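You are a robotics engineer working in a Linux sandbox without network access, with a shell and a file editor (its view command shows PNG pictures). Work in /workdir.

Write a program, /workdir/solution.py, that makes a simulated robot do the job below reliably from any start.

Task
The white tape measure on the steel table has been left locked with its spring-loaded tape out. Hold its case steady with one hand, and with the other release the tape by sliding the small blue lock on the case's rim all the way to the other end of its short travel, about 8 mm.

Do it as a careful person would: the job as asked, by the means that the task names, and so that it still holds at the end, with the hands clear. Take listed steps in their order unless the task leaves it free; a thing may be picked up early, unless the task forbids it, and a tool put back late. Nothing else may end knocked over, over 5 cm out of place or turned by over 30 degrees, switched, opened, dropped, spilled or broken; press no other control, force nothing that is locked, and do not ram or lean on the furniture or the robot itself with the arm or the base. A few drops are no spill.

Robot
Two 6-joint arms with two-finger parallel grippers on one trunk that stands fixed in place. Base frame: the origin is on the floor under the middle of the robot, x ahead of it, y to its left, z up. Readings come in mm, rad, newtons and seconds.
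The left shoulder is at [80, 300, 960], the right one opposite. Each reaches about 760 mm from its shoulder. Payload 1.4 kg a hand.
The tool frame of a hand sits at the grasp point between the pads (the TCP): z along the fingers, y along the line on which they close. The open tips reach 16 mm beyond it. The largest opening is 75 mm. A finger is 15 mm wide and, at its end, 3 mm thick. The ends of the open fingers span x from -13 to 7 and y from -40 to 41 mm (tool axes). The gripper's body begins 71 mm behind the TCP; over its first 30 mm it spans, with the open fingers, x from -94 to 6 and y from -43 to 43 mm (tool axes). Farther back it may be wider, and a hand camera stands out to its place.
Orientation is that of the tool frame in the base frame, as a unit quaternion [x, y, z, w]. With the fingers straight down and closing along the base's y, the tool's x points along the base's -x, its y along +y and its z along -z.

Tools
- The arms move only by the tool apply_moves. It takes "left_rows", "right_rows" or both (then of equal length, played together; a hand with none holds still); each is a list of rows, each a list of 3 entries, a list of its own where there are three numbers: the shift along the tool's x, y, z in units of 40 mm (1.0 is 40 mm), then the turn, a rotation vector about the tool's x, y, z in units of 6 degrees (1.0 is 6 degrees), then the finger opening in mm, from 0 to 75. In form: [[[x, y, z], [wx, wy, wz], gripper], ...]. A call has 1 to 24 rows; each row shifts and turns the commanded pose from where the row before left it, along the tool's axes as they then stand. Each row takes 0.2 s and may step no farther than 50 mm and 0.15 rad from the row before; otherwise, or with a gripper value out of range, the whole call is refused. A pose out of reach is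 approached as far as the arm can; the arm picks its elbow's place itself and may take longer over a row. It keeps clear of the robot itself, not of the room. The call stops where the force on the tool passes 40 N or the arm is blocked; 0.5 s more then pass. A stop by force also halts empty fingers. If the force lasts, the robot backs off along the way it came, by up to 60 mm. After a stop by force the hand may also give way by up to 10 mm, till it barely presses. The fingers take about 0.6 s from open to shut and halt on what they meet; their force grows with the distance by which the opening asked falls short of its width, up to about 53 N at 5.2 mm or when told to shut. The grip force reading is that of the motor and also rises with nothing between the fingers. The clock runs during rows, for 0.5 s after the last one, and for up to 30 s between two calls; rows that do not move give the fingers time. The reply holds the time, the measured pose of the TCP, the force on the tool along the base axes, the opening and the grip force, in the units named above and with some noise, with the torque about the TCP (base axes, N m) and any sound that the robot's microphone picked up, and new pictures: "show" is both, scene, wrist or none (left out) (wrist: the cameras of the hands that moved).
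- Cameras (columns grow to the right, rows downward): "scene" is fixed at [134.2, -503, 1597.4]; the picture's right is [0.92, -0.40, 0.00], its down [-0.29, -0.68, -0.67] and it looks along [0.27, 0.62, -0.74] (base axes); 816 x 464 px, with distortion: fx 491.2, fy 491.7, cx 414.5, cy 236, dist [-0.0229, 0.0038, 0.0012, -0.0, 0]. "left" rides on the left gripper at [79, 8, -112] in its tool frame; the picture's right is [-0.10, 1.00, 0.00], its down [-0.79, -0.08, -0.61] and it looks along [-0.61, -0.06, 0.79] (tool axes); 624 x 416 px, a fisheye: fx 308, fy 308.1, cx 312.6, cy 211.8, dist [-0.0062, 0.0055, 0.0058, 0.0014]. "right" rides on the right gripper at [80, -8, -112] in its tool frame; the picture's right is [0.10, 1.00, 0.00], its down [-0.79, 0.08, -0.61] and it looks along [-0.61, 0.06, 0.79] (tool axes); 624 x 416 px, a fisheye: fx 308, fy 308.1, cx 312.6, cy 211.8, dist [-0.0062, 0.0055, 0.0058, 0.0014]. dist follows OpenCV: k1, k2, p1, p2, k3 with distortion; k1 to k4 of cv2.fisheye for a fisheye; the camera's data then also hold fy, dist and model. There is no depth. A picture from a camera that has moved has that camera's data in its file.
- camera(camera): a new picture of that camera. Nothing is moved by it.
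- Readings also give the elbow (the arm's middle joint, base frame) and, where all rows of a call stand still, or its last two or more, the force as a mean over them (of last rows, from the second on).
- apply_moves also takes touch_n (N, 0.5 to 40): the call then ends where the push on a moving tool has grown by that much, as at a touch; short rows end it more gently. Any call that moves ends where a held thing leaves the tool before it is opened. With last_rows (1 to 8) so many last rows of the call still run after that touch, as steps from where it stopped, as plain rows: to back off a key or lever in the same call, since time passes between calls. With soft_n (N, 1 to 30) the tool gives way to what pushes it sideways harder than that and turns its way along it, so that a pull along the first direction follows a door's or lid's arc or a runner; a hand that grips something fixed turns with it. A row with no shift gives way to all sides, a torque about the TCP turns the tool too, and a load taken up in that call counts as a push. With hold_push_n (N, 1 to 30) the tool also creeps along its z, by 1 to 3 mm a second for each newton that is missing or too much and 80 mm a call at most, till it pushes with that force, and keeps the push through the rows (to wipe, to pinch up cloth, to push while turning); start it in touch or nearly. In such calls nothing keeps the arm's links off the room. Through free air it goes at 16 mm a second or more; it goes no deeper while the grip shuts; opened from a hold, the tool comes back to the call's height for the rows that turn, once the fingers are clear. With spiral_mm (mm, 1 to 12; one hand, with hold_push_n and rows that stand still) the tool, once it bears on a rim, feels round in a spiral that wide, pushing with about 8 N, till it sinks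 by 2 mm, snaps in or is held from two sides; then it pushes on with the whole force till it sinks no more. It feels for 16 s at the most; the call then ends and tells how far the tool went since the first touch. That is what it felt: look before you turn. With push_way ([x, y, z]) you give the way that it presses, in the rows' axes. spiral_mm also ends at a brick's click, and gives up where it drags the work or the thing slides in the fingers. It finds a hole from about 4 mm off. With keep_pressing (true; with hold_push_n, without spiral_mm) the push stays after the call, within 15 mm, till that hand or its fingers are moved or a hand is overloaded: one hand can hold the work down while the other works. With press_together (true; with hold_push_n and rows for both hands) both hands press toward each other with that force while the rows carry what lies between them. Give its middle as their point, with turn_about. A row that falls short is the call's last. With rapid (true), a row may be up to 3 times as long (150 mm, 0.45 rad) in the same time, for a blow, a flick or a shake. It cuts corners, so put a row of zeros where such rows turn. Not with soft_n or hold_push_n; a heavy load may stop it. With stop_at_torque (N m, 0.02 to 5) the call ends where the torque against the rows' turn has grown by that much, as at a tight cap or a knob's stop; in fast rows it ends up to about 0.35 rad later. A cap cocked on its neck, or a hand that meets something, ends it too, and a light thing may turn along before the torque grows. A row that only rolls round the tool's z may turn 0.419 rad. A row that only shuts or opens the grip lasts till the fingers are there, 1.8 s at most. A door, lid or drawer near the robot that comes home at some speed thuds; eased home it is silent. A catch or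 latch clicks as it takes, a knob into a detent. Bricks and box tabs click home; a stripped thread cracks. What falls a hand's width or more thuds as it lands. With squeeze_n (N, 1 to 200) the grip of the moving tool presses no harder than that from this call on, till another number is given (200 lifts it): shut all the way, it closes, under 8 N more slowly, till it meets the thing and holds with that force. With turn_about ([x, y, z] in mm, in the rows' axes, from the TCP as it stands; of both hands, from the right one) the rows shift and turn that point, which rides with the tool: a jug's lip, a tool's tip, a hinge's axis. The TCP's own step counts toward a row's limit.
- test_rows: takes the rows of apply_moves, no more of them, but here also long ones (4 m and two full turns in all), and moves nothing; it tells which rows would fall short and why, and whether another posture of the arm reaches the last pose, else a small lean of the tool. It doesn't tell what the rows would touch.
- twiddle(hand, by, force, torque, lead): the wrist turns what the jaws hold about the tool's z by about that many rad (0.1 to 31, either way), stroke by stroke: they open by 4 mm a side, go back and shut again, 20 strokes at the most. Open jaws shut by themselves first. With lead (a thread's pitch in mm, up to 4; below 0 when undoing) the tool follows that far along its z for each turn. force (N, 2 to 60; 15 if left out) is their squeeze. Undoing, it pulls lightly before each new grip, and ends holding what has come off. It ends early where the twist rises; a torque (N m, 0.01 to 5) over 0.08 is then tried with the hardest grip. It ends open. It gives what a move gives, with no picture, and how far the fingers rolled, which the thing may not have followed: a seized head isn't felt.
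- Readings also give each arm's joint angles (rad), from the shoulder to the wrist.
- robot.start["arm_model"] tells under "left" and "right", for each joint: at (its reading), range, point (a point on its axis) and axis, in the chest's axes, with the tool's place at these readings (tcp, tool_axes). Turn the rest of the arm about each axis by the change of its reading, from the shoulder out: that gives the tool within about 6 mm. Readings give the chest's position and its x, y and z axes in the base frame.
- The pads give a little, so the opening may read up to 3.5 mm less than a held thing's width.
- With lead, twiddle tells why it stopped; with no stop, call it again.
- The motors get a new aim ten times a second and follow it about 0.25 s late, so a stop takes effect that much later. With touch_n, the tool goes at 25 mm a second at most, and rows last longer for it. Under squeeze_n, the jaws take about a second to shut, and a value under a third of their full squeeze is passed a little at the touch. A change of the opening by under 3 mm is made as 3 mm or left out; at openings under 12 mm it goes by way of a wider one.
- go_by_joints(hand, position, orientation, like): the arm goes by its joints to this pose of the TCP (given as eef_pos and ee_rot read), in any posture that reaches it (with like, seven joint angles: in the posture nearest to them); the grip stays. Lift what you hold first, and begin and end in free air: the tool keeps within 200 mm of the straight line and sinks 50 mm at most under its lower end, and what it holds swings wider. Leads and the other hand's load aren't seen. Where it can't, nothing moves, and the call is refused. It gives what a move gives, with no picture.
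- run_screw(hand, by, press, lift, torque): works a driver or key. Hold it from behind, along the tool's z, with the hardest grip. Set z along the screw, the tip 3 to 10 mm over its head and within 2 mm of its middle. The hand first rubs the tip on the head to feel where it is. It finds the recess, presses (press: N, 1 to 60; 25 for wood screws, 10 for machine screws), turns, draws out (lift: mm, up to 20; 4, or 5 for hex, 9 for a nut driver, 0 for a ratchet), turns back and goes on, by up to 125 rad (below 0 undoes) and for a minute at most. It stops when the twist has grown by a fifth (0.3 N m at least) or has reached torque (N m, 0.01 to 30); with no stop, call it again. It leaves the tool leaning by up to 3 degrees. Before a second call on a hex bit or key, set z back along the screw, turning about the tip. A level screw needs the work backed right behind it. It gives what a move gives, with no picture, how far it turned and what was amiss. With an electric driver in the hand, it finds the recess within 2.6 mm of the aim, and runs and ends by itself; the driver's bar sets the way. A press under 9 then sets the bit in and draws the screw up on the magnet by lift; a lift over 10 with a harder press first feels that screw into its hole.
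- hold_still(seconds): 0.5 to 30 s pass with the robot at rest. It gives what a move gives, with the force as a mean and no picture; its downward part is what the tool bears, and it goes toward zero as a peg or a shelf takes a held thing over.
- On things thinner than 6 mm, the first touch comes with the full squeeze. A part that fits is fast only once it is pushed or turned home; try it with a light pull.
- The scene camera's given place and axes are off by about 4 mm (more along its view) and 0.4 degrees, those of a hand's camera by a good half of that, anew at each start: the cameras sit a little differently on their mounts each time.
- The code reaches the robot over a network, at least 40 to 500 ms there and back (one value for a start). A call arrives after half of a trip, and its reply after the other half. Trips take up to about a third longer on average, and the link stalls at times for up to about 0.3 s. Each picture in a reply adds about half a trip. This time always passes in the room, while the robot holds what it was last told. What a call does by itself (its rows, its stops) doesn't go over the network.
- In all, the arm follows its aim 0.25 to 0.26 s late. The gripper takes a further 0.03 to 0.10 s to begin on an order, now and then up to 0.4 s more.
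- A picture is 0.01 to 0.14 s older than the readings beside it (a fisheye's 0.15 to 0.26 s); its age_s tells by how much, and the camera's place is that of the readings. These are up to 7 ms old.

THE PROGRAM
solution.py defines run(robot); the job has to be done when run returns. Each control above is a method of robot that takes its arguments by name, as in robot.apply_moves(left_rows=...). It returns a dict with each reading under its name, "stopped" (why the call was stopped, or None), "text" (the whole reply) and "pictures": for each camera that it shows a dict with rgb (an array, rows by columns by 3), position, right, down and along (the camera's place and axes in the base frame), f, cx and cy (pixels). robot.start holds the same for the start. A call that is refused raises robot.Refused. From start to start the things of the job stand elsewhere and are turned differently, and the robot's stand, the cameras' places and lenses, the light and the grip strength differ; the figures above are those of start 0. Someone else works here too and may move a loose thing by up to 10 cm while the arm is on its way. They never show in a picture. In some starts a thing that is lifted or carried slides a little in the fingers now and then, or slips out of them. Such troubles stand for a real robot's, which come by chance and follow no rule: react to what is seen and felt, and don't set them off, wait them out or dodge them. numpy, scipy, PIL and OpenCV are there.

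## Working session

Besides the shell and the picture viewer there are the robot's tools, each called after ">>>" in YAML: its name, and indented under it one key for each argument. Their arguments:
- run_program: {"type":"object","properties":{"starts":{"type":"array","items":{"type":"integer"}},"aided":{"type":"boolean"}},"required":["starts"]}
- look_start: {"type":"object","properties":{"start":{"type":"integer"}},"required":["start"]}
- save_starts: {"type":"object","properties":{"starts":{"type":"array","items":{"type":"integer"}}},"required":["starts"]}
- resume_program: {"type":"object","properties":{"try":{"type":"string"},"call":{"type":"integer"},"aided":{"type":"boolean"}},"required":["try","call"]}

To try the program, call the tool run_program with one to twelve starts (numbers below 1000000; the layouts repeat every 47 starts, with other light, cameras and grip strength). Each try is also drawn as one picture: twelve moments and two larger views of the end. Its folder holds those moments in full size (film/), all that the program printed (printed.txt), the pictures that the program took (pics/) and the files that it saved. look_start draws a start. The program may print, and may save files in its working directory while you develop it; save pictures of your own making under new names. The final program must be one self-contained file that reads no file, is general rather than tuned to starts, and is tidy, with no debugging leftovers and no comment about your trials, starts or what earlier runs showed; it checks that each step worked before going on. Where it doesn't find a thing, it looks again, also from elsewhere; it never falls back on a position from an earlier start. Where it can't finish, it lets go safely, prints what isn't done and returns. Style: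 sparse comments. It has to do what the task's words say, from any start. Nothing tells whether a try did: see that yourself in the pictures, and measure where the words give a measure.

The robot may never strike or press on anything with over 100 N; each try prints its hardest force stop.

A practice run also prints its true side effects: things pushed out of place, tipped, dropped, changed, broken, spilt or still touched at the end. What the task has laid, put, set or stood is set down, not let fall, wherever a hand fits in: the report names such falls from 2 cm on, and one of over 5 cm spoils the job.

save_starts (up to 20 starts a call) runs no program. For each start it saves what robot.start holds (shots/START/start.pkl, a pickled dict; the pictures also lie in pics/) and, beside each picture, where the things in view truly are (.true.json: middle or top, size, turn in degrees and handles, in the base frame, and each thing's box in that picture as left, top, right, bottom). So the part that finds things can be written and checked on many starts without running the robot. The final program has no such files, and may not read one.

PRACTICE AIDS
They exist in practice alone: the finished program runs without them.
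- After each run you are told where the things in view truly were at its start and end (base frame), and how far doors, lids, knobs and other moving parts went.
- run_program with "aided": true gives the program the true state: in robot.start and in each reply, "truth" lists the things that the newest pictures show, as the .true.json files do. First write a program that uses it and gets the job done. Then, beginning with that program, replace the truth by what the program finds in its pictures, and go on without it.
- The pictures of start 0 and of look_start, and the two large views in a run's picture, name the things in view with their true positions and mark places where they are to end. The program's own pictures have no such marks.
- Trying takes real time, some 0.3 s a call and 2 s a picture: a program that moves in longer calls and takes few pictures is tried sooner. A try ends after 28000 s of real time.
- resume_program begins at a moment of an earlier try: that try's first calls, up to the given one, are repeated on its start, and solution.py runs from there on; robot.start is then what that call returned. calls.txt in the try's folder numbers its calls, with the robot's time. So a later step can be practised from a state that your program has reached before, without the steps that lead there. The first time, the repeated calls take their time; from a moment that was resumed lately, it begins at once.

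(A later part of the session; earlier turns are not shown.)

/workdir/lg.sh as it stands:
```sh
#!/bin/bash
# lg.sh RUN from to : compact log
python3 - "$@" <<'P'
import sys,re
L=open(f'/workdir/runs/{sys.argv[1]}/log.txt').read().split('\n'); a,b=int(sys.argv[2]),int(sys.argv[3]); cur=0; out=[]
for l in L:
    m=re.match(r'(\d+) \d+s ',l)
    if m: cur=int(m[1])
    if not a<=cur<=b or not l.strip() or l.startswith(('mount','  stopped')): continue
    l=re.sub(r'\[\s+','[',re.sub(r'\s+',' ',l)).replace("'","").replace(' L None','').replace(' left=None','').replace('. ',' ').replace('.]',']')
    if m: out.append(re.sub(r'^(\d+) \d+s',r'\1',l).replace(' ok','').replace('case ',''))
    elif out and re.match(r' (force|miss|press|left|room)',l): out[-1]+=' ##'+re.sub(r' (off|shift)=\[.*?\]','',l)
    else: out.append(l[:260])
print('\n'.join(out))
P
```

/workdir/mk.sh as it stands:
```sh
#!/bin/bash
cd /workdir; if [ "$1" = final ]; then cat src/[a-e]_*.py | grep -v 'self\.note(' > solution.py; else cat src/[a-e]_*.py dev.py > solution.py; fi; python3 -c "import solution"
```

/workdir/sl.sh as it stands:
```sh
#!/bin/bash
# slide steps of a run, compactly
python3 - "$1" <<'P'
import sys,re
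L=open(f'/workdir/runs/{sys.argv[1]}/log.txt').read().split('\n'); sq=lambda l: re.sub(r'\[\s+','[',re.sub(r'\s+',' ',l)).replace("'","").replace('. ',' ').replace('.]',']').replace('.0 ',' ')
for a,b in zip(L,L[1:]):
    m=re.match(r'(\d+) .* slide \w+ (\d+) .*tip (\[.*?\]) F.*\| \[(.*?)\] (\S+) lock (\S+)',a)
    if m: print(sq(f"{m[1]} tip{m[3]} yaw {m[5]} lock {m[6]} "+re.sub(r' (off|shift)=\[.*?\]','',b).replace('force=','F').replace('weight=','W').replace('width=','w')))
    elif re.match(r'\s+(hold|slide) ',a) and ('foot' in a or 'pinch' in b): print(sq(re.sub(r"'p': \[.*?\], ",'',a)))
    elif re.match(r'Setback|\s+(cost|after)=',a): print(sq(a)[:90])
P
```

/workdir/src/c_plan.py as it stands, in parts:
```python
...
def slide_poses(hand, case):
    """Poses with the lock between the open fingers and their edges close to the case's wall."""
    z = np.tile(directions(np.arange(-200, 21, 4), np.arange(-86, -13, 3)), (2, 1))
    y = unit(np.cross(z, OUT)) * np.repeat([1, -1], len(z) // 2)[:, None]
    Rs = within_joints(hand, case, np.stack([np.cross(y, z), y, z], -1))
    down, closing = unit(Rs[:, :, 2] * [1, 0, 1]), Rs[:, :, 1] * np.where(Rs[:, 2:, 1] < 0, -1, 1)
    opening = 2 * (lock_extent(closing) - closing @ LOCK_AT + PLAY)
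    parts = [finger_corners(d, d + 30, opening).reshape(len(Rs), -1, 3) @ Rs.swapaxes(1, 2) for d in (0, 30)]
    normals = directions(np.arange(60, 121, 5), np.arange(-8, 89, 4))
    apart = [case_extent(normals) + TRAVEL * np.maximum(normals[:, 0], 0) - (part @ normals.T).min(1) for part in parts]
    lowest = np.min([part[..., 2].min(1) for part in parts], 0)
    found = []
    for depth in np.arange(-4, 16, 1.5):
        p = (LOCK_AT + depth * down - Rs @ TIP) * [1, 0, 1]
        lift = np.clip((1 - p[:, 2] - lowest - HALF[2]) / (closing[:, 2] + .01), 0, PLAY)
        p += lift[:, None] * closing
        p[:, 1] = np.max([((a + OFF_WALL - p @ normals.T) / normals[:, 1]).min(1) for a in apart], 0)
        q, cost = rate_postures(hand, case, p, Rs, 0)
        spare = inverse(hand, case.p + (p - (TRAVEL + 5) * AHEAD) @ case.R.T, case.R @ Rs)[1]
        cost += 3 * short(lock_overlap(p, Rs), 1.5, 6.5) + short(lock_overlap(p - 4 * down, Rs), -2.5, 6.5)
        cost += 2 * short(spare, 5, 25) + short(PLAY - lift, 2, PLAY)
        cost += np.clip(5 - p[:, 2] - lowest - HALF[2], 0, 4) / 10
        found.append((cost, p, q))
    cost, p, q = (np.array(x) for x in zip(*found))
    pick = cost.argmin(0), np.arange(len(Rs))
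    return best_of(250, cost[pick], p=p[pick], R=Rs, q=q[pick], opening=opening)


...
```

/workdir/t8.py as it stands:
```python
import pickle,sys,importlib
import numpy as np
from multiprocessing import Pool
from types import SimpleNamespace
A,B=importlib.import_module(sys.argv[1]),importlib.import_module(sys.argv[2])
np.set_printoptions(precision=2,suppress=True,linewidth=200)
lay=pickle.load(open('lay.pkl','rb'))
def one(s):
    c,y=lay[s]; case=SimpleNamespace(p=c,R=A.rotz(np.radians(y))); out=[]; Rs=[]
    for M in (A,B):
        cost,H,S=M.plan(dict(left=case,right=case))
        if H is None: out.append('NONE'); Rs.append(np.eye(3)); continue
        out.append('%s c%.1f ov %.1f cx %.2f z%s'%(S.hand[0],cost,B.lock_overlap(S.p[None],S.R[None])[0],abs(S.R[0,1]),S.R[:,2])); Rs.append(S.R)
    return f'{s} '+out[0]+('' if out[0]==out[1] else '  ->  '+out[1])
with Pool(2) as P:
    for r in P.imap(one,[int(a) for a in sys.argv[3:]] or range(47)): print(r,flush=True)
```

```bash
cd /workdir; sed -i 's/cost += 3 \* short(lock_overlap(p, Rs), 1.5, 6.5) + short(lock_overlap(p - 4 \* down, Rs), -2.5, 6.5)/cost += 3 * short(lock_overlap(p, Rs), 1.5, 6.5) + 2.5 * short(lock_overlap(p - 4 * down, Rs), -2.5, 6.)/' src/c_plan.py; grep -n "lock_overlap(p" src/c_plan.py; ./mk.sh final; cp solution.py cand3.py
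sed -i "s/out.append('%s c%.1f ov %.1f cx %.2f z%s'%(S.hand\[0\],cost,B.lock_overlap(S.p\[None\],S.R\[None\])\[0\],/dn=B.unit(S.R[:,2]*[1,0,1]); out.append('%s c%.1f ov %s cx %.2f z%s'%(S.hand[0],cost,np.round([B.lock_overlap(S.p[None]+k*dn,S.R[None])[0] for k in (-4,0,3)],1),/" t8.py; time OMP_NUM_THREADS=1 python3 t8.py cand cand3
```

```text
59:def lock_overlap(p, Rs):
97:        cost += 3 * short(lock_overlap(p, Rs), 1.5, 6.5) + 2.5 * short(lock_overlap(p - 4 * down, Rs), -2.5, 6.)
0 l c3.9 ov [2.8 5.1 5.3] cx 0.98 z[-0.16 -0.62 -0.77]  ->  l c4.1 ov [2.8 5.1 5.3] cx 0.98 z[-0.16 -0.62 -0.77]
1 r c5.1 ov [2.9 4.5 5. ] cx 0.45 z[-0.88  0.19 -0.44]  ->  r c5.2 ov [3.6 4.8 5.3] cx 0.40 z[-0.9   0.19 -0.39]
2 l c5.8 ov [0.2 4.2 6.2] cx 0.73 z[ 0.68  0.   -0.73]  ->  l c6.3 ov [1.7 5.7 6.2] cx 0.73 z[ 0.68  0.   -0.73]
3 r c1.2 ov [4.6 5.7 5.5] cx 0.91 z[-0.42 -0.06 -0.91]
4 r c3.1 ov [4.6 4.5 3.8] cx 0.99 z[-0.15 -0.45 -0.88]
5 r c6.8 ov [0.1 4.1 5.6] cx 0.39 z[-0.92  0.06 -0.39]  ->  r c7.2 ov [1.8 4.6 5. ] cx 0.39 z[-0.91  0.13 -0.39]
6 l c4.4 ov [0.8 4.2 3.1] cx 0.89 z[ 0.4  -0.51 -0.77]  ->  l c4.9 ov [0.8 4.2 3.1] cx 0.89 z[ 0.4  -0.51 -0.77]
7 NONE
8 r c1.6 ov [6.  5.9 5.9] cx 0.95 z[-0.32 -0.02 -0.95]  ->  r c1.7 ov [6.  5.9 5.9] cx 0.95 z[-0.32 -0.02 -0.95]
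9 r c4.9 ov [2.  4.8 5.3] cx 0.40 z[-0.9   0.19 -0.39]  ->  r c5.0 ov [3.6 4.8 5.3] cx 0.40 z[-0.9   0.19 -0.39]
10 r c3.4 ov [2.4 5.7 5.4] cx 0.83 z[-0.55 -0.08 -0.83]  ->  r c3.6 ov [3.9 5.6 5.3] cx 0.83 z[-0.55 -0.08 -0.83]
11 l c2.0 ov [4.  6.2 6.2] cx 0.62 z[-0.79 -0.   -0.62]  ->  l c2.0 ov [4.7 6.2 6.2] cx 0.57 z[-0.82 -0.   -0.57]
12 l c2.0 ov [3.2 6.2 6.2] cx 0.86 z[-0.52 -0.   -0.86]  ->  l c2.1 ov [4.7 6.2 6.2] cx 0.86 z[-0.52 -0.   -0.86]
13 l c2.8 ov [2.8 5.1 5.3] cx 0.98 z[-0.16 -0.62 -0.77]  ->  l c3.0 ov [3.  5.3 5.4] cx 1.00 z[-0.07 -0.64 -0.77]
14 r c1.4 ov [3.9 6.2 6.2] cx 0.88 z[-0.47 -0.   -0.88]
15 l c2.4 ov [2.8 5.1 5.3] cx 0.98 z[-0.16 -0.62 -0.77]  ->  l c2.6 ov [2.8 5.1 5.3] cx 0.98 z[-0.16 -0.62 -0.77]
16 r c4.4 ov [3.  5.3 5.4] cx 1.00 z[ 0.07 -0.64 -0.77]  ->  r c4.6 ov [3.  5.3 5.4] cx 1.00 z[ 0.07 -0.64 -0.77]
17 r c2.1 ov [5.6 5.3 5. ] cx 0.95 z[-0.31 -0.09 -0.95]  ->  r c2.2 ov [5.6 5.3 5. ] cx 0.95 z[-0.31 -0.09 -0.95]
18 l c10.0 ov [-0.8  2.5  3.1] cx 0.82 z[-0.48 -0.53 -0.69]  ->  l c11.0 ov [-0.8  2.5  3.1] cx 0.82 z[-0.48 -0.53 -0.69]
19 r c2.1 ov [6.2 6.2 6.2] cx 0.95 z[-0.33 -0.   -0.95]
20 l c5.3 ov [2.8 5.1 5.3] cx 0.98 z[-0.16 -0.62 -0.77]  ->  l c5.5 ov [2.8 5.1 5.3] cx 0.98 z[-0.16 -0.62 -0.77]
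21 r c1.1 ov [4.7 6.2 6.2] cx 0.91 z[-0.42 -0.   -0.91]
22 r c1.2 ov [5.6 5.3 5. ] cx 0.95 z[-0.31 -0.09 -0.95]  ->  r c1.3 ov [5.4 5.4 5.2] cx 0.93 z[-0.37 -0.08 -0.93]
23 l c4.2 ov [2.8 5.1 5.3] cx 0.98 z[-0.16 -0.62 -0.77]  ->  l c4.4 ov [2.8 5.1 5.3] cx 0.98 z[-0.16 -0.62 -0.77]
24 r c2.9 ov [4.  6.2 6.2] cx 0.62 z[-0.79 -0.   -0.62]  ->  r c3.0 ov [5.5 6.2 6.2] cx 0.62 z[-0.79 -0.   -0.62]
25 l c3.1 ov [3.  5.3 5.4] cx 1.00 z[-0.07 -0.64 -0.77]  ->  l c3.2 ov [3.  5.3 5.4] cx 1.00 z[-0.07 -0.64 -0.77]
26 l c3.1 ov [2.8 5.1 5.3] cx 0.98 z[-0.16 -0.62 -0.77]  ->  l c3.3 ov [2.8 5.1 5.3] cx 0.98 z[-0.16 -0.62 -0.77]
27 l c5.7 ov [2.4 6.2 6.2] cx 0.88 z[ 0.47  0.   -0.88]  ->  l c5.7 ov [3.9 6.2 6.2] cx 0.88 z[ 0.47  0.   -0.88]
28 l c2.8 ov [1.6 5.6 5.5] cx 0.86 z[ 0.51 -0.07 -0.86]  ->  l c3.0 ov [3.9 6.2 6.2] cx 0.88 z[ 0.47  0.   -0.88]
29 r c2.8 ov [2.3 4.2 4.7] cx 0.49 z[-0.86  0.18 -0.48]  ->  r c2.9 ov [3.4 4.2 4.7] cx 0.49 z[-0.86  0.18 -0.48]
30 r c6.5 ov [1.  3.6 4.4] cx 0.40 z[-0.88  0.25 -0.39]  ->  r c7.0 ov [2.6 3.6 4.3] cx 0.40 z[-0.88  0.25 -0.39]
31 r c3.2 ov [4.6 4.5 3.8] cx 0.99 z[ 0.15 -0.45 -0.88]
32 r c3.7 ov [2.8 5.1 5.3] cx 0.98 z[ 0.16 -0.62 -0.77]  ->  r c3.9 ov [2.8 5.1 5.3] cx 0.98 z[ 0.16 -0.62 -0.77]
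33 l c4.8 ov [3.9 6.2 6.2] cx 0.53 z[-0.85 -0.   -0.53]  ->  l c4.8 ov [5.4 6.2 6.2] cx 0.53 z[-0.85 -0.   -0.53]
34 l c4.3 ov [2.8 5.1 5.3] cx 0.98 z[ 0.16 -0.62 -0.77]  ->  l c4.5 ov [2.8 5.1 5.3] cx 0.98 z[ 0.16 -0.62 -0.77]
35 l c8.6 ov [-1.8  2.2  3.1] cx 0.62 z[ 0.79  0.05 -0.62]  ->  l c9.8 ov [-1.8  2.2  3.1] cx 0.62 z[ 0.79  0.05 -0.62]
36 l c4.6 ov [3.  5.3 5.4] cx 1.00 z[ 0.07 -0.64 -0.77]  ->  l c4.7 ov [3.  5.3 5.4] cx 1.00 z[ 0.07 -0.64 -0.77]
37 l c2.5 ov [2.8 5.1 5.3] cx 0.98 z[-0.16 -0.62 -0.77]  ->  l c2.7 ov [2.8 5.1 5.3] cx 0.98 z[-0.16 -0.62 -0.77]
38 l c2.1 ov [2.8 5.1 5.3] cx 0.98 z[-0.16 -0.62 -0.77]  ->  l c2.3 ov [2.8 5.1 5.3] cx 0.98 z[-0.16 -0.62 -0.77]
39 l c4.1 ov [2.8 5.1 5.3] cx 0.98 z[-0.16 -0.62 -0.77]  ->  l c4.3 ov [2.8 5.1 5.3] cx 0.98 z[-0.16 -0.62 -0.77]
40 l c2.5 ov [5.4 5.2 4.9] cx 0.93 z[ 0.36 -0.1  -0.93]  ->  l c2.6 ov [5.4 5.2 4.9] cx 0.93 z[ 0.36 -0.1  -0.93]
41 r c6.5 ov [1.  3.6 4.4] cx 0.40 z[-0.88  0.25 -0.39]  ->  r c6.9 ov [2.6 3.6 4.3] cx 0.40 z[-0.88  0.25 -0.39]
42 r c5.4 ov [2.5 5.4 5.6] cx 1.00 z[-0.02 -0.64 -0.77]  ->  r c5.6 ov [2.5 5.4 5.6] cx 1.00 z[-0.02 -0.64 -0.77]
43 l c4.4 ov [2.9 4.4 4.6] cx 0.97 z[ 0.2  -0.61 -0.77]  ->  l c4.5 ov [2.9 4.4 4.6] cx 0.97 z[ 0.2  -0.61 -0.77]
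44 l c3.7 ov [1.7 5.7 6.2] cx 0.80 z[ 0.6  0.  -0.8]  ->  l c3.9 ov [3.2 6.2 6.2] cx 0.80 z[ 0.6  0.  -0.8]
45 l c4.1 ov [2.1 4.7 3.8] cx 0.83 z[ 0.53 -0.28 -0.8 ]  ->  l c4.3 ov [3.9 5.  4.5] cx 0.84 z[ 0.54 -0.15 -0.83]
46 l c6.5 ov [-0.1  3.2  3.6] cx 0.84 z[-0.44 -0.57 -0.69]  ->  l c7.2 ov [-0.1  3.2  3.6] cx 0.84 z[-0.44 -0.57 -0.69]
real	3m20.073s
user	6m27.615s
sys	0m5.485s
```

```bash
cd /workdir; sed -i 's/ + 2.5 \* short(lock_overlap(p - 4 \* down, Rs), -2.5, 6.)/ + short(lock_overlap(p - 4 * down, Rs), -2.5, 6.5)/' src/c_plan.py; ./mk.sh final; cmp solution.py cand2.py && echo same; awk 'length>120' solution.py; cp solution.py final_v2.py; rm -rf src_v8; cp -r src src_v8
```

```text
same
```

>>> run_program:
  starts: [282,247,248,249,250,251,252,253,254,255,256,257]

```text
start 282: the program ran to its end; ended at 188 s after 168 calls; force stops 0; side effects: none; picture: runs/034_start282/film.png
truly, at the start (base frame, mm): second tape measure middle [493.0, 166.0, 885.0], turned 120.0 degrees; second tape lock slider middle [450.0, 157.0, 885.0], slid to 8.0 (shut 0.0, open 8.0); second tape hook middle [467.0, 281.0, 885.0], slid to 90.5 (shut 0.0, open 275.0)
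truly, at the end (base frame, mm): second tape measure middle [494.0, 163.0, 885.0], turned 121.0 degrees; second tape lock slider middle [455.0, 146.0, 885.0], slid to 0.0 (shut 0.0, open 8.0); second tape hook middle [512.0, 200.0, 885.0], slid to -0.0 (shut 0.0, open 275.0)
truly, parts that move: second tape lock slider slides from 0 (shut) to 8 (open) mm: 8 at the start, -0 to 8 on the way, 0 at the end; second tape hook slides from 0 (shut) to 275 (open) mm: 90.5 at the start, -0 to 90.5 on the way, -0 at the end; second fourth tape length slides from 0 (shut) to 220 (open) mm: 35.5 at the start, -0 to 35.5 on the way, -0 at the end
The lock is at the other end of its travel.

start 247: the program ran to its end; ended at 174 s after 157 calls; force stops 0; side effects: none; picture: runs/034_start247/film.png
truly, at the start (base frame, mm): second tape measure middle [494.0, 72.0, 885.0], turned 131.0 degrees; second tape lock slider middle [453.0, 55.0, 885.0], slid to 8.0 (shut 0.0, open 8.0); second tape hook middle [446.0, 179.0, 885.0], slid to 90.5 (shut 0.0, open 275.0); second fourth tape length middle [488.0, 128.0, 885.0], slid to 35.5 (shut 0.0, open 220.0)
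truly, at the end (base frame, mm): second tape measure middle [494.0, 72.0, 885.0], turned 131.0 degrees; second tape lock slider middle [458.0, 49.0, 885.0], slid to 0.0 (shut 0.0, open 8.0); second tape hook middle [505.0, 111.0, 885.0], slid to -0.0 (shut 0.0, open 275.0)
truly, parts that move: second tape lock slider slides from 0 (shut) to 8 (open) mm: 8 at the start, -0 to 8 on the way, 0 at the end; second tape hook slides from 0 (shut) to 275 (open) mm: 90.5 at the start, -0 to 90.5 on the way, -0 at the end; second fourth tape length slides from 0 (shut) to 220 (open) mm: 35.5 at the start, -0 to 35.5 on the way, -0 at the end; second first tape length slides from 0 (shut) to 55 (open) mm: -0 at the start, -0 to -0 on the way, -0 at the end
The lock is at the other end of its travel.

start 248: the program ran to its end; ended at 157 s after 146 calls; force stops 0; side effects: none; picture: runs/034_start248/film.png
truly, at the start (base frame, mm): second tape measure middle [534.0, 101.0, 885.0], turned 65.0 degrees; second tape lock slider middle [502.0, 132.0, 885.0], slid to 8.0 (shut 0.0, open 8.0); second tape hook middle [613.0, 188.0, 885.0], slid to 90.5 (shut 0.0, open 275.0); second fourth tape length middle [583.0, 129.0, 885.0], slid to 35.5 (shut 0.0, open 220.0)
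truly, at the end (base frame, mm): second tape measure middle [534.0, 101.0, 885.0], turned 65.0 degrees; second tape lock slider middle [499.0, 124.0, 885.0], slid to 0.0 (shut 0.0, open 8.0); second tape hook middle [575.0, 106.0, 885.0], slid to -0.0 (shut 0.0, open 275.0)
truly, parts that move: second tape lock slider slides from 0 (shut) to 8 (open) mm: 8 at the start, -0 to 8 on the way, 0 at the end; second tape hook slides from 0 (shut) to 275 (open) mm: 90.5 at the start, -0 to 90.5 on the way, -0 at the end; second fourth tape length slides from 0 (shut) to 220 (open) mm: 35.5 at the start, -0 to 35.5 on the way, -0 at the end
The lock is at the other end of its travel.

start 249: the program ran to its end; ended at 163 s after 154 calls; force stops 0; side effects: none; picture: runs/034_start249/film.png
truly, at the start (base frame, mm): second tape measure middle [471.0, -89.0, 885.0], turned -99.0 degrees; second tape lock slider middle [510.0, -109.0, 885.0], slid to 8.0 (shut 0.0, open 8.0); second tape hook middle [420.0, -195.0, 885.0], slid to 90.5 (shut 0.0, open 275.0); second fourth tape length middle [432.0, -130.0, 885.0], slid to 35.5 (shut 0.0, open 220.0); second first tape length middle [437.0, -95.0, 885.0], slid to -0.0 (shut 0.0, open 55.0)
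truly, at the end (base frame, mm): second tape measure middle [471.0, -89.0, 885.0], turned -99.0 degrees; second tape lock slider middle [511.0, -101.0, 885.0], slid to 0.0 (shut 0.0, open 8.0); second tape hook middle [434.0, -106.0, 885.0], slid to -0.0 (shut 0.0, open 275.0)
truly, parts that move: second tape lock slider slides from 0 (shut) to 8 (open) mm: 8 at the start, -0 to 8 on the way, 0 at the end; second tape hook slides from 0 (shut) to 275 (open) mm: 90.5 at the start, -0 to 90.5 on the way, -0 at the end; second fourth tape length slides from 0 (shut) to 220 (open) mm: 35.5 at the start, -0 to 35.5 on the way, -0 at the end; second first tape length slides from 0 (shut) to 55 (open) mm: -0 at the start, -0 to -0 on the way, -0 at the end
The lock is at the other end of its travel.

start 250: the program ran to its end; ended at 219 s after 153 calls; force stops 0; side effects: none; picture: runs/034_start250/film.png
truly, at the start (base frame, mm): second tape measure middle [491.0, -78.0, 885.0], turned 59.0 degrees; second tape lock slider middle [462.0, -44.0, 885.0], slid to 8.0 (shut 0.0, open 8.0); second fourth tape length middle [543.0, -55.0, 885.0], slid to 35.5 (shut 0.0, open 220.0); second tape hook middle [579.0, 0.0, 885.0], slid to 90.5 (shut 0.0, open 275.0)
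truly, at the end (base frame, mm): second tape measure middle [491.0, -78.0, 885.0], turned 59.0 degrees; second tape lock slider middle [458.0, -51.0, 885.0], slid to 0.0 (shut 0.0, open 8.0); second tape hook middle [532.0, -77.0, 885.0], slid to -0.0 (shut 0.0, open 275.0)
truly, parts that move: second tape lock slider slides from 0 (shut) to 8 (open) mm: 8 at the start, 0 to 8 on the way, 0 at the end; second fourth tape length slides from 0 (shut) to 220 (open) mm: 35.5 at the start, -0 to 35.5 on the way, -0 at the end; second tape hook slides from 0 (shut) to 275 (open) mm: 90.5 at the start, -0 to 90.5 on the way, -0 at the end
The lock is at the other end of its travel.

start 251: the program ran to its end; ended at 153 s after 147 calls; force stops 0; side effects: none; picture: runs/034_start251/film.png
truly, at the start (base frame, mm): second tape measure middle [572.0, 105.0, 885.0], turned 119.0 degrees; second tape lock slider middle [528.0, 97.0, 885.0], slid to 8.0 (shut 0.0, open 8.0); second tape hook middle [548.0, 220.0, 885.0], slid to 90.5 (shut 0.0, open 275.0); second fourth tape length middle [578.0, 161.0, 885.0], slid to 35.5 (shut 0.0, open 220.0)
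truly, at the end (base frame, mm): second tape measure middle [572.0, 105.0, 885.0], turned 119.0 degrees; second tape lock slider middle [532.0, 90.0, 885.0], slid to 0.0 (shut 0.0, open 8.0); second tape hook middle [591.0, 141.0, 885.0], slid to -0.0 (shut 0.0, open 275.0)
truly, parts that move: second tape lock slider slides from 0 (shut) to 8 (open) mm: 8 at the start, -0 to 8 on the way, 0 at the end; second tape hook slides from 0 (shut) to 275 (open) mm: 90.5 at the start, -0 to 90.5 on the way, -0 at the end; second fourth tape length slides from 0 (shut) to 220 (open) mm: 35.5 at the start, -0 to 35.5 on the way, -0 at the end
The lock is at the other end of its travel.

start 252: the program ran to its end; ended at 200 s after 158 calls; force stops 0; side effects: none; picture: runs/034_start252/film.png
truly, at the start (base frame, mm): second tape measure middle [540.0, -17.0, 885.0], turned -155.0 degrees; second tape lock slider middle [545.0, -61.0, 885.0], slid to 8.0 (shut 0.0, open 8.0); second tape hook middle [423.0, -33.0, 885.0], slid to 90.5 (shut 0.0, open 275.0); second fourth tape length middle [484.0, -7.0, 885.0], slid to 35.5 (shut 0.0, open 220.0); second first tape length middle [516.0, 8.0, 885.0], slid to -0.0 (shut 0.0, open 55.0)
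truly, at the end (base frame, mm): second tape measure middle [540.0, -17.0, 885.0], turned -155.0 degrees; second tape lock slider middle [552.0, -58.0, 885.0], slid to 0.0 (shut 0.0, open 8.0); second tape hook middle [505.0, 5.0, 885.0], slid to -0.0 (shut 0.0, open 275.0)
truly, parts that move: second tape lock slider slides from 0 (shut) to 8 (open) mm: 8 at the start, -0 to 8 on the way, 0 at the end; second tape hook slides from 0 (shut) to 275 (open) mm: 90.5 at the start, -0 to 90.5 on the way, -0 at the end; second fourth tape length slides from 0 (shut) to 220 (open) mm: 35.5 at the start, -0 to 35.5 on the way, -0 at the end; second first tape length slides from 0 (shut) to 55 (open) mm: -0 at the start, -0 to -0 on the way, -0 at the end
The lock is at the other end of its travel.

start 253: the program ran to its end; ended at 580 s after 457 calls; force stops 0; side effects: none; picture: runs/034_start253/film.png
truly, at the start (base frame, mm): second tape measure middle [564.0, 228.0, 885.0], turned 127.0 degrees; second tape lock slider middle [522.0, 214.0, 885.0], slid to 8.0 (shut 0.0, open 8.0); second tape hook middle [523.0, 338.0, 885.0], slid to 90.5 (shut 0.0, open 275.0); second fourth tape length middle [561.0, 285.0, 885.0], slid to 35.5 (shut 0.0, open 220.0)
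truly, at the end (base frame, mm): second tape measure middle [533.0, 179.0, 885.0], turned 149.0 degrees; second tape lock slider middle [507.0, 146.0, 885.0], slid to 0.0 (shut 0.0, open 8.0); second tape hook middle [532.0, 220.0, 885.0], slid to -0.0 (shut 0.0, open 275.0)
truly, parts that move: second tape lock slider slides from 0 (shut) to 8 (open) mm: 8 at the start, -0 to 8 on the way, 0 at the end; second tape hook slides from 0 (shut) to 275 (open) mm: 90.5 at the start, -0 to 90.5 on the way, -0 at the end; second fourth tape length slides from 0 (shut) to 220 (open) mm: 35.5 at the start, -0 to 35.5 on the way, -0 at the end
Setback: the case slipped.
The lock is at the other end of its travel.

start 254: the program ran to its end; ended at 209 s after 176 calls; force stops 0; side effects: none; picture: runs/034_start254/film.png
truly, at the start (base frame, mm): second tape measure middle [520.0, -52.0, 885.0], turned -146.0 degrees; second tape lock slider middle [532.0, -95.0, 885.0], slid to 8.0 (shut 0.0, open 8.0); second tape hook middle [408.0, -87.0, 885.0], slid to 90.5 (shut 0.0, open 275.0); second fourth tape length middle [463.0, -51.0, 885.0], slid to 35.5 (shut 0.0, open 220.0); second first tape length middle [492.0, -31.0, 885.0], slid to -0.0 (shut 0.0, open 55.0)
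truly, at the end (base frame, mm): second tape measure middle [520.0, -52.0, 885.0], turned -146.0 degrees; second tape lock slider middle [539.0, -90.0, 885.0], slid to 0.0 (shut 0.0, open 8.0); second tape hook middle [482.0, -36.0, 885.0], slid to -0.0 (shut 0.0, open 275.0)
truly, parts that move: second tape lock slider slides from 0 (shut) to 8 (open) mm: 8 at the start, -0 to 8 on the way, 0 at the end; second tape hook slides from 0 (shut) to 275 (open) mm: 90.5 at the start, -0 to 90.5 on the way, -0 at the end; second fourth tape length slides from 0 (shut) to 220 (open) mm: 35.5 at the start, -0 to 35.5 on the way, -0 at the end; second first tape length slides from 0 (shut) to 55 (open) mm: -0 at the start, -0 to -0 on the way, -0 at the end
The lock is at the other end of its travel.

start 255: the program ran to its end; ended at 153 s after 157 calls; force stops 0; side effects: none; picture: runs/034_start255/film.png
truly, at the start (base frame, mm): second tape measure middle [609.0, 156.0, 885.0], turned 99.0 degrees; second tape lock slider middle [565.0, 163.0, 885.0], slid to 8.0 (shut 0.0, open 8.0); second tape hook middle [625.0, 273.0, 885.0], slid to 90.5 (shut 0.0, open 275.0); second fourth tape length middle [633.0, 207.0, 885.0], slid to 35.5 (shut 0.0, open 220.0)
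truly, at the end (base frame, mm): second tape measure middle [610.0, 151.0, 885.0], turned 110.0 degrees; second tape lock slider middle [569.0, 142.0, 885.0], slid to 0.0 (shut 0.0, open 8.0); second tape hook middle [635.0, 183.0, 885.0], slid to -0.0 (shut 0.0, open 275.0)
truly, parts that move: second tape lock slider slides from 0 (shut) to 8 (open) mm: 8 at the start, -0 to 8 on the way, 0 at the end; second tape hook slides from 0 (shut) to 275 (open) mm: 90.5 at the start, -0 to 90.5 on the way, -0 at the end; second fourth tape length slides from 0 (shut) to 220 (open) mm: 35.5 at the start, -0 to 35.5 on the way, -0 at the end
Setback: the left arm was held up: stopped in row 2 (left hand): the held thing left the tool; the commanded pose is now the measured one.
The lock is at the other end of its travel.

start 256: the program ran to its end; ended at 184 s after 178 calls; force stops 0; side effects: none; picture: runs/034_start256/film.png
truly, at the start (base frame, mm): second tape measure middle [497.0, 76.0, 885.0], turned -141.0 degrees; second tape lock slider middle [513.0, 35.0, 885.0], slid to 8.0 (shut 0.0, open 8.0); second first tape length middle [467.0, 94.0, 885.0], slid to -0.0 (shut 0.0, open 55.0); second fourth tape length middle [440.0, 71.0, 885.0], slid to 35.5 (shut 0.0, open 220.0); second tape hook middle [388.0, 31.0, 885.0], slid to 90.5 (shut 0.0, open 275.0)
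truly, at the end (base frame, mm): second tape measure middle [497.0, 76.0, 885.0], turned -140.0 degrees; second tape lock slider middle [519.0, 40.0, 885.0], slid to 0.0 (shut 0.0, open 8.0); second tape hook middle [458.0, 88.0, 885.0], slid to -0.0 (shut 0.0, open 275.0)
truly, parts that move: second tape lock slider slides from 0 (shut) to 8 (open) mm: 8 at the start, -0 to 8 on the way, 0 at the end; second first tape length slides from 0 (shut) to 55 (open) mm: -0 at the start, -0 to -0 on the way, -0 at the end; second fourth tape length slides from 0 (shut) to 220 (open) mm: 35.5 at the start, -0 to 35.5 on the way, -0 at the end; second tape hook slides from 0 (shut) to 275 (open) mm: 90.5 at the start, -0 to 90.5 on the way, -0 at the end
The lock is at the other end of its travel.

start 257: the program ran to its end; ended at 210 s after 153 calls; force stops 0; side effects: none; picture: runs/034_start257/film.png
truly, at the start (base frame, mm): second tape measure middle [499.0, 84.0, 885.0], turned -159.0 degrees; second tape lock slider middle [501.0, 40.0, 885.0], slid to 8.0 (shut 0.0, open 8.0); second first tape length middle [477.0, 111.0, 885.0], slid to -0.0 (shut 0.0, open 55.0); second fourth tape length middle [444.0, 97.0, 885.0], slid to 35.5 (shut 0.0, open 220.0); second tape hook middle [382.0, 75.0, 885.0], slid to 90.5 (shut 0.0, open 275.0)
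truly, at the end (base frame, mm): second tape measure middle [499.0, 84.0, 885.0], turned -158.0 degrees; second tape lock slider middle [509.0, 43.0, 885.0], slid to 0.0 (shut 0.0, open 8.0); second tape hook middle [466.0, 108.0, 885.0], slid to -0.0 (shut 0.0, open 275.0)
truly, parts that move: second tape lock slider slides from 0 (shut) to 8 (open) mm: 8 at the start, -0 to 8 on the way, 0 at the end; second first tape length slides from 0 (shut) to 55 (open) mm: -0 at the start, -0 to -0 on the way, -0 at the end; second fourth tape length slides from 0 (shut) to 220 (open) mm: 35.5 at the start, -0 to 35.5 on the way, -0 at the end; second tape hook slides from 0 (shut) to 275 (open) mm: 90.5 at the start, -0 to 90.5 on the way, -0 at the end
The lock is at the other end of its travel.
```

```bash
cd /workdir; ./mk.sh
```

```text
(no output)
```

>>> run_program:
  starts: [253,255]
  aided: true

```text
start 253: the program ran to its end; ended at 586 s after 464 calls; force stops 0; side effects: none; picture: runs/035_start253/film.png
truly, at the start (base frame, mm): second tape measure middle [564.0, 228.0, 885.0], turned 127.0 degrees; second tape lock slider middle [522.0, 214.0, 885.0], slid to 8.0 (shut 0.0, open 8.0); second tape hook middle [523.0, 338.0, 885.0], slid to 90.5 (shut 0.0, open 275.0); second fourth tape length middle [561.0, 285.0, 885.0], slid to 35.5 (shut 0.0, open 220.0)
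truly, at the end (base frame, mm): second tape measure middle [540.0, 180.0, 885.0], turned 156.0 degrees; second tape lock slider middle [518.0, 145.0, 885.0], slid to 0.0 (shut 0.0, open 8.0); second tape hook middle [534.0, 221.0, 885.0], slid to -0.0 (shut 0.0, open 275.0)
truly, parts that move: second tape lock slider slides from 0 (shut) to 8 (open) mm: 8 at the start, -0 to 8 on the way, 0 at the end; second tape hook slides from 0 (shut) to 275 (open) mm: 90.5 at the start, -0 to 90.5 on the way, -0 at the end; second fourth tape length slides from 0 (shut) to 220 (open) mm: 35.5 at the start, -0 to 35.5 on the way, -0 at the end
NUDGE N6 looks 30 miss [-0.3, -0.8, 0.6] w25/26: 10>1.1 10>2.7 10>2.6 11>2.2 12>4.8 12>5.0 13>5.7 !the case slipped. L=4.75 NUDGE N20 looks 75 miss [-0.4, 1.4, -0.8] w25/26: 8>1.3 8>1.8 9>4.7 9>4.7 10>4.8 STOP(the held thing l) L=0.0 The lock is at the other end of its travel.

start 255: the program ran to its end; ended at 161 s after 166 calls; force stops 0; side effects: none; picture: runs/035_start255/film.png
truly, at the start (base frame, mm): second tape measure middle [609.0, 156.0, 885.0], turned 99.0 degrees; second tape lock slider middle [565.0, 163.0, 885.0], slid to 8.0 (shut 0.0, open 8.0); second tape hook middle [625.0, 273.0, 885.0], slid to 90.5 (shut 0.0, open 275.0); second fourth tape length middle [633.0, 207.0, 885.0], slid to 35.5 (shut 0.0, open 220.0)
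truly, at the end (base frame, mm): second tape measure middle [610.0, 151.0, 885.0], turned 109.0 degrees; second tape lock slider middle [568.0, 144.0, 885.0], slid to 0.0 (shut 0.0, open 8.0); second tape hook middle [636.0, 183.0, 885.0], slid to -0.0 (shut 0.0, open 275.0)
truly, parts that move: second tape lock slider slides from 0 (shut) to 8 (open) mm: 8 at the start, -0 to 8 on the way, 0 at the end; second tape hook slides from 0 (shut) to 275 (open) mm: 90.5 at the start, -0 to 90.5 on the way, -0 at the end; second fourth tape length slides from 0 (shut) to 220 (open) mm: 35.5 at the start, -0 to 35.5 on the way, -0 at the end
N7 looks 20 miss [0.2, -0.5, 0.5] w25/26: 6>1.4 6>1.8 7>1.5 8>6.5 8>8.0 8>8.0 9>8.0 STOP(the held thing l) L=0.25 The lock is at the other end of its travel.
```

```bash
cd /workdir; ./sl.sh 035_start253; ./lg.sh 035_start253 0 200 | grep -E "nudge|NUDGE|after|cost=|see_lock|way" | cut -c1-230;  echo; ./sl.sh 035_start255; grep "miss=.*width" runs/035_*/log.txt
```

```text
 cost=10.1
 after=5.6
 cost=6.4
 cost=6.1
 hold right {cost: 3.81, q: [0.61, 1.11, 0.87, 0.12, 1.07, 1.14], foot: [7.5, -3.0, 16.0], point: [-20.0, 6.0, 20.0], opening: 0.0} z [0.51 -0.75 -0.43] x [0.73 0.64 -0.24]
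30 tip[13.9 44 -1.3] yaw 122 lock 8 F2 gone=-0.5 lag=13.6 w25.2 W0 inward=0.0
31 tip[14.3 43.8 -1.3] yaw 122 lock 8 F3 gone=-1 lag=12.7 w25.2 W1.6 inward=0.0
32 tip[14.7 43.9 -1.2] yaw 122 lock 7.9 F4 gone=-1.4 lag=15.3 w25.2 W4.1 inward=0.1
33 tip[14.7 43.5 -1.4] yaw 122 lock 7.9 F5 gone=-1.4 lag=22.2 w25.2 W6.6 inward=0.7
34 tip[14.6 43.2 -1.4] yaw 122 lock 7.8 F6 gone=-1.3 lag=22.7 w25.2 W6.8 inward=1.0
35 tip[14.4 43.2 -1.4] yaw 122 lock 7.6 F7 gone=-1.1 lag=24.9 w25.2 W6.8 inward=1.3
36 tip[14.3 43.2 -1.5] yaw 122 lock 7.5 F8 gone=-1 lag=29.9 w25.2 W6.9 inward=1.2
37 tip[14.4 43.4 -1.4] yaw 122 lock 7.3 F9 gone=-1 lag=34.5 w25.2 W6.8 inward=1.3
38 tip[12.3 43.5 -1 ] yaw 124 lock 6.4 F10 gone=1.1 lag=37.2 w25.2 W6.9 inward=1.4
39 tip[10.7 43.5 -0.8] yaw 127 lock 5.7 F10 gone=2.7 lag=35.8 w25.2 W6.9 inward=2.2
40 tip[10.7 43.3 -0.9] yaw 127 lock 5.6 F10 gone=2.6 lag=36.7 w25.5 W6.9 inward=3.1
41 tip[11 43.2 -0.8] yaw 127 lock 5.5 F11 gone=2.2 lag=44.7 w25.5 W6.6 inward=3.9
42 tip[9.1 45.3 1.1] yaw 131 lock 4.9 F12 gone=4.8 lag=46.3 w25.2 W6.8 inward=4.7
43 tip[8.9 45.6 1.4] yaw 132 lock 4.8 F12 gone=5 lag=49.4 w25.2 W6.8 inward=5.2
44 tip[8.2 46 1.5] yaw 133 lock 4.7 F13 gone=5.7 lag=53.5 w25.2 W6.8 inward=5.6
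Setback: the case slipped.
 cost=inf
 after=3.7
 cost=3.9
 cost=3.4
 hold left {cost: 0.81, q: [-0.01, 0.87, 0.99, 1.17, 0.89, 0.31], foot: [-6.0, 3.0, 16.0], point: [16.0, 6.0, 20.0], opening: 0.0} z [-0.41 0.5 -0.76] x [0.67 0.73 0.13]
75 tip[9.7 45.4 -3 ] yaw 149 lock 4.8 F2 gone=0.2 lag=11.6 w24.8 W0 inward=0.0
76 tip[9.8 45.6 -2.9] yaw 149 lock 4.8 F3 gone=0.2 lag=19 w24.8 W0 inward=0.0
77 tip[9.5 44.9 -3.1] yaw 149 lock 4.7 F4 gone=0.4 lag=26.5 w24.8 W0 inward=0.0
78 tip[9.2 43.9 -3.3] yaw 149 lock 4.6 F5 gone=0.6 lag=34.4 w24.8 W0 inward=0.0
79 tip[9.5 45.7 -3 ] yaw 149 lock 4.5 F6 gone=0.4 lag=41.3 w24.8 W1.1 inward=0.0
80 tip[9.5 46.1 -2.8] yaw 149 lock 4.3 F7 gone=0.5 lag=54.8 w24.8 W3.6 inward=0.0
81 tip[8.6 45.7 -2.9] yaw 149 lock 3.6 F8 gone=1.3 lag=67.1 w24.8 W5.4 inward=0.0
82 tip[8.1 45 -3.1] yaw 149 lock 3.3 F8 gone=1.8 lag=67.3 w24.8 W5.2 inward=0.0
83 tip[5 45.8 -3.1] yaw 149 lock -0 F9 gone=4.7 lag=64.7 w25.2 W3.5 inward=0.0
84 tip[5 46 -3] yaw 149 lock -0 F9 gone=4.7 lag=66.6 w25.2 W3.5 inward=0.0
85 tip[4.8 46.2 -3 ] yaw 149 lock -0 F10 gone=4.8 lag=70.8 w25.2 W0 inward=0.0
 cost=10.1
 after=5.6
 nudge left {cost: 0.75, p: [-0.09, -59.19, 11.97], normal: [-0.0, -1.0, 0.0]} z [-0.74 0.1 -0.66] x [0.09 0.99 0.05]
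2 l nudge 139 60 [563.3 229.1 879.8] 125.8 tilt [-1.4 -1.6] tip [-15.7 -61.7 37.5] F [6 14 -3] | [564.0, 228.0] 127.0 lock 8.0
3 l nudge 136 58 [562.6 228 880.6] 125.8 tilt [-1.6 -1.7] tip [-12.3 -58.1 -5.3] F [1 4 -0] | [564.0, 228.0] 127.0 lock 8.0
4 l nudge 140 59 [562.4 228.2 881 ] 125.8 tilt [-1.6 -1.8] tip [-11.2 -57.3 -4.3] F [-5 -9 -1] | [564.0, 228.0] 127.0 lock 8.0
5 l nudge 140 58 [562.7 228.5 880.9] 125.9 tilt [-1.6 -1.8] tip [-12 -57.3 1.7] F [-3 -3 -0] | [564.0, 228.0] 127.0 lock 8.0
6 l nudge 154 57 [562 225.1 882 ] 125.5 tilt [-1.5 -1.7] tip [-8.5 -48.7 1.4] F [-2 -8 -1] | [564.0, 228.0] 127.0 lock 8.0
 way=12.0 shift=[-0.7 -3.4 1.1] turn=0.4
7 l nudge 160 57 [562.5 225.1 882 ] 125.7 tilt [-1.5 -1.9] tip [-8.4 -46.1 2.4] F [-2 -9 -1] | [564.0, 228.0] 127.0 lock 8.0
 way=18.0 shift=[-0.3 -3.4 1 ] turn=0.3
8 l nudge 158 59 [559.1 223.2 882 ] 124.0 tilt [-1.5 -1.9] tip [-5.9 -46.1 2.8] F [-3 -14 -0] | [561.0, 226.0] 126.0 lock 8.0
 way=24.0 shift=[-3.6 -5.4 1.1] turn=1.9
9 l nudge 154 57 [554.2 219.9 881.9] 122.8 tilt [-1.5 -1.8] tip [-6 -46.1 2.6] F [-2 -8 -1] | [556.0, 222.0] 125.0 lock 8.0
 way=30.0 shift=[-8.6 -8.7 0.9] turn=3.1
10 l nudge 152 58 [549.3 216.4 881.5] 122.0 tilt [-1.4 -1.8] tip [-5.7 -46.1 2.3] F [-1 -8 -0] | [551.0, 220.0] 124.0 lock 8.0
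 way=36.0 shift=[-13.4 -12.1 0.6] turn=3.9
11 l nudge 152 58 [545.3 214.6 881.9] 120.9 tilt [-1.5 -1.7] tip [-5 -46.1 2.2] F [-1 -7 0] | [547.0, 217.0] 123.0 lock 8.0
 way=42.0 shift=[-17.5 -13.9 1 ] turn=5.0
12 l nudge 152 57 [539.9 211.1 881.7] 120.0 tilt [-1.5 -1.7] tip [-5.1 -46.2 2.6] F [-1 -8 -0] | [541.0, 214.0] 122.0 lock 8.0
 way=48.0 shift=[-22.8 -17.4 0.8] turn=5.9
13 l nudge 151 58 [537 209 882] 119.7 tilt [-1.5 -1.7] tip [-5.1 -46.2 2.6] F [-1 -8 -0] | [539.0, 212.0] 122.0 lock 8.0
 way=51.3 shift=[-25.8 -19.6 1.1] turn=6.2
 cost=6.4
 cost=6.1
45 l see_lock 157 55 [551.7 198.5 885.3] 131.7 tilt [-0.6 -1.3] tip [47.5 66.5 80 ] F [-2 -3 1] L 4.75 | [551.0, 204.0] 134.0 lock 4.7
 cost=inf
 after=3.7
 nudge left {cost: 0.18, p: [24.44, -59.17, 15.46], normal: [-0.0, -1.0, 0.0]} z [-0.55 0.09 -0.83] x [0.13 0.99 0.02]
48 l nudge 141 60 [550.1 205.1 881.6] 132.0 tilt [-1.2 -1.4] tip [11.2 -61.6 38.5] F [-5 -6 2] | [551.0, 204.0] 134.0 lock 4.7
49 l nudge 147 56 [548.8 203.7 880.6] 131.9 tilt [-1.1 -1.6] tip [15.8 -60.1 1.9] F [1 2 1] | [551.0, 204.0] 134.0 lock 4.7
50 l nudge 168 55 [548.7 200.8 881.9] 131.7 tilt [-1.1 -1.5] tip [19.8 -48.4 -2.7] F [-4 -6 -0] | [551.0, 204.0] 134.0 lock 4.7
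 way=12.0 shift=[-0.1 -2.9 1.3] turn=0.2
51 l nudge 170 60 [548.5 200.4 882.4] 131.7 tilt [-1 -1.5] tip [18.9 -46.2 -1.5] F [-4 -7 0] | [551.0, 204.0] 134.0 lock 4.7
 way=18.0 shift=[-0.3 -3.2 1.8] turn=0.2
52 l nudge 168 58 [546.8 198.3 881.9] 133.3 tilt [-1.1 -1.6] tip [18.5 -46.3 -1 ] F [-1 -5 -1] | [550.0, 202.0] 136.0 lock 4.7
 way=24.0 shift=[-1.9 -5.4 1.3] turn=1.4
53 l nudge 172 60 [543.7 194.2 881.9] 136.1 tilt [-1 -1.6] tip [17.7 -46.3 -0.8] F [-3 -6 1] | [546.0, 197.0] 138.0 lock 4.7
 way=30.0 shift=[-5.1 -9.4 1.3] turn=4.1
54 l nudge 174 59 [540.6 189.9 882.5] 138.5 tilt [-1.1 -1.6] tip [17.3 -46.3 -0.5] F [-3 -5 -0] | [543.0, 193.0] 141.0 lock 4.7
 way=36.0 shift=[-8.1 -13.8 2 ] turn=6.6
55 l nudge 168 59 [537.7 185 882.2] 140.8 tilt [-1.1 -1.5] tip [16.6 -46.4 -0.6] F [-3 -6 1] | [540.0, 188.0] 143.0 lock 4.7
 way=42.0 shift=[-11 -18.7 1.6] turn=8.9
56 l nudge 171 57 [535.6 181.2 882.5] 143.3 tilt [-1.2 -1.6] tip [16.1 -46.4 -0.5] F [-2 -4 -1] | [538.0, 184.0] 146.0 lock 4.7
 way=48.0 shift=[-13.1 -22.5 1.9] turn=11.3
57 l nudge 172 57 [532.4 175.9 882.1] 145.9 tilt [-1.1 -1.5] tip [16.2 -46.4 -0.3] F [-3 -5 0] | [535.0, 180.0] 148.0 lock 4.7
 way=53.9 shift=[-16.4 -27.8 1.6] turn=13.9
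 cost=3.9
 cost=3.4
86 l see_lock 159 54 [541.1 174.8 885.8] 153.3 tilt [-0.4 -0.9] tip [54.3 44.2 62.2] F [5 -0 -1] L 0.0 | [540.0, 180.0] 156.0 lock 0.0

 cost=5.4
 cost=4.3
 hold right {cost: 2.92, q: [0.5, 1.1, 0.86, 0.14, 1.09, 1.15], foot: [7.5, -3.0, 16.0], point: [-20.0, 18.0, 20.0], opening: 0.0} z [0.67 -0.57 -0.48] x [0.59 0.8 -0.11]
20 tip[14.1 44.1 -1.4] yaw 100 lock 7.8 F2 gone=-0.3 lag=9.9 w24.8 W0 inward=0.0
21 tip[13.6 43.8 -1.4] yaw 100 lock 7.8 F3 gone=0.2 lag=13.5 w24.8 W1.3 inward=0.0
22 tip[13.5 44 -1.5] yaw 100 lock 7.7 F4 gone=0.2 lag=25.6 w24.8 W3.8 inward=0.0
23 tip[13.4 44 -1.5] yaw 100 lock 7.6 F5 gone=0.4 lag=41.2 w24.8 W6.3 inward=0.0
24 tip[12.4 44.1 -1.6] yaw 100 lock 7.5 F6 gone=1.4 lag=47.4 w24.8 W7 inward=0.0
25 tip[11.9 44.3 -1.5] yaw 100 lock 7.4 F6 gone=1.8 lag=47.5 w24.8 W7 inward=0.0
26 tip[12.3 44.4 -1.4] yaw 100 lock 7.1 F7 gone=1.5 lag=50 w24.8 W6.9 inward=0.0
27 tip[7.2 43.9 -1.5] yaw 100 lock 2.1 F8 gone=6.5 lag=48.2 w24.9 W6.7 inward=0.0
28 tip[5.3 43.7 -1.6] yaw 100 lock -0 F8 gone=8 lag=49.8 w25 W6.7 inward=0.0
29 tip[5.2 43.5 -1.6] yaw 100 lock -0 F8 gone=8 lag=50.6 w24.9 W6.7 inward=0.0
30 tip[5.3 43.5 -1.6] yaw 100 lock -0 F9 gone=8 lag=53.9 w24.9 W6.7 inward=0.0
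runs/035_start253/log.txt:       miss=[-0.3 -0.8  0.6] width=25.2 expected=26.3
runs/035_start253/log.txt:       miss=[-0.4  1.4 -0.8] width=24.8 expected=26.3
runs/035_start255/log.txt:       miss=[ 0.2 -0.5  0.5] width=24.8 expected=26.3
```

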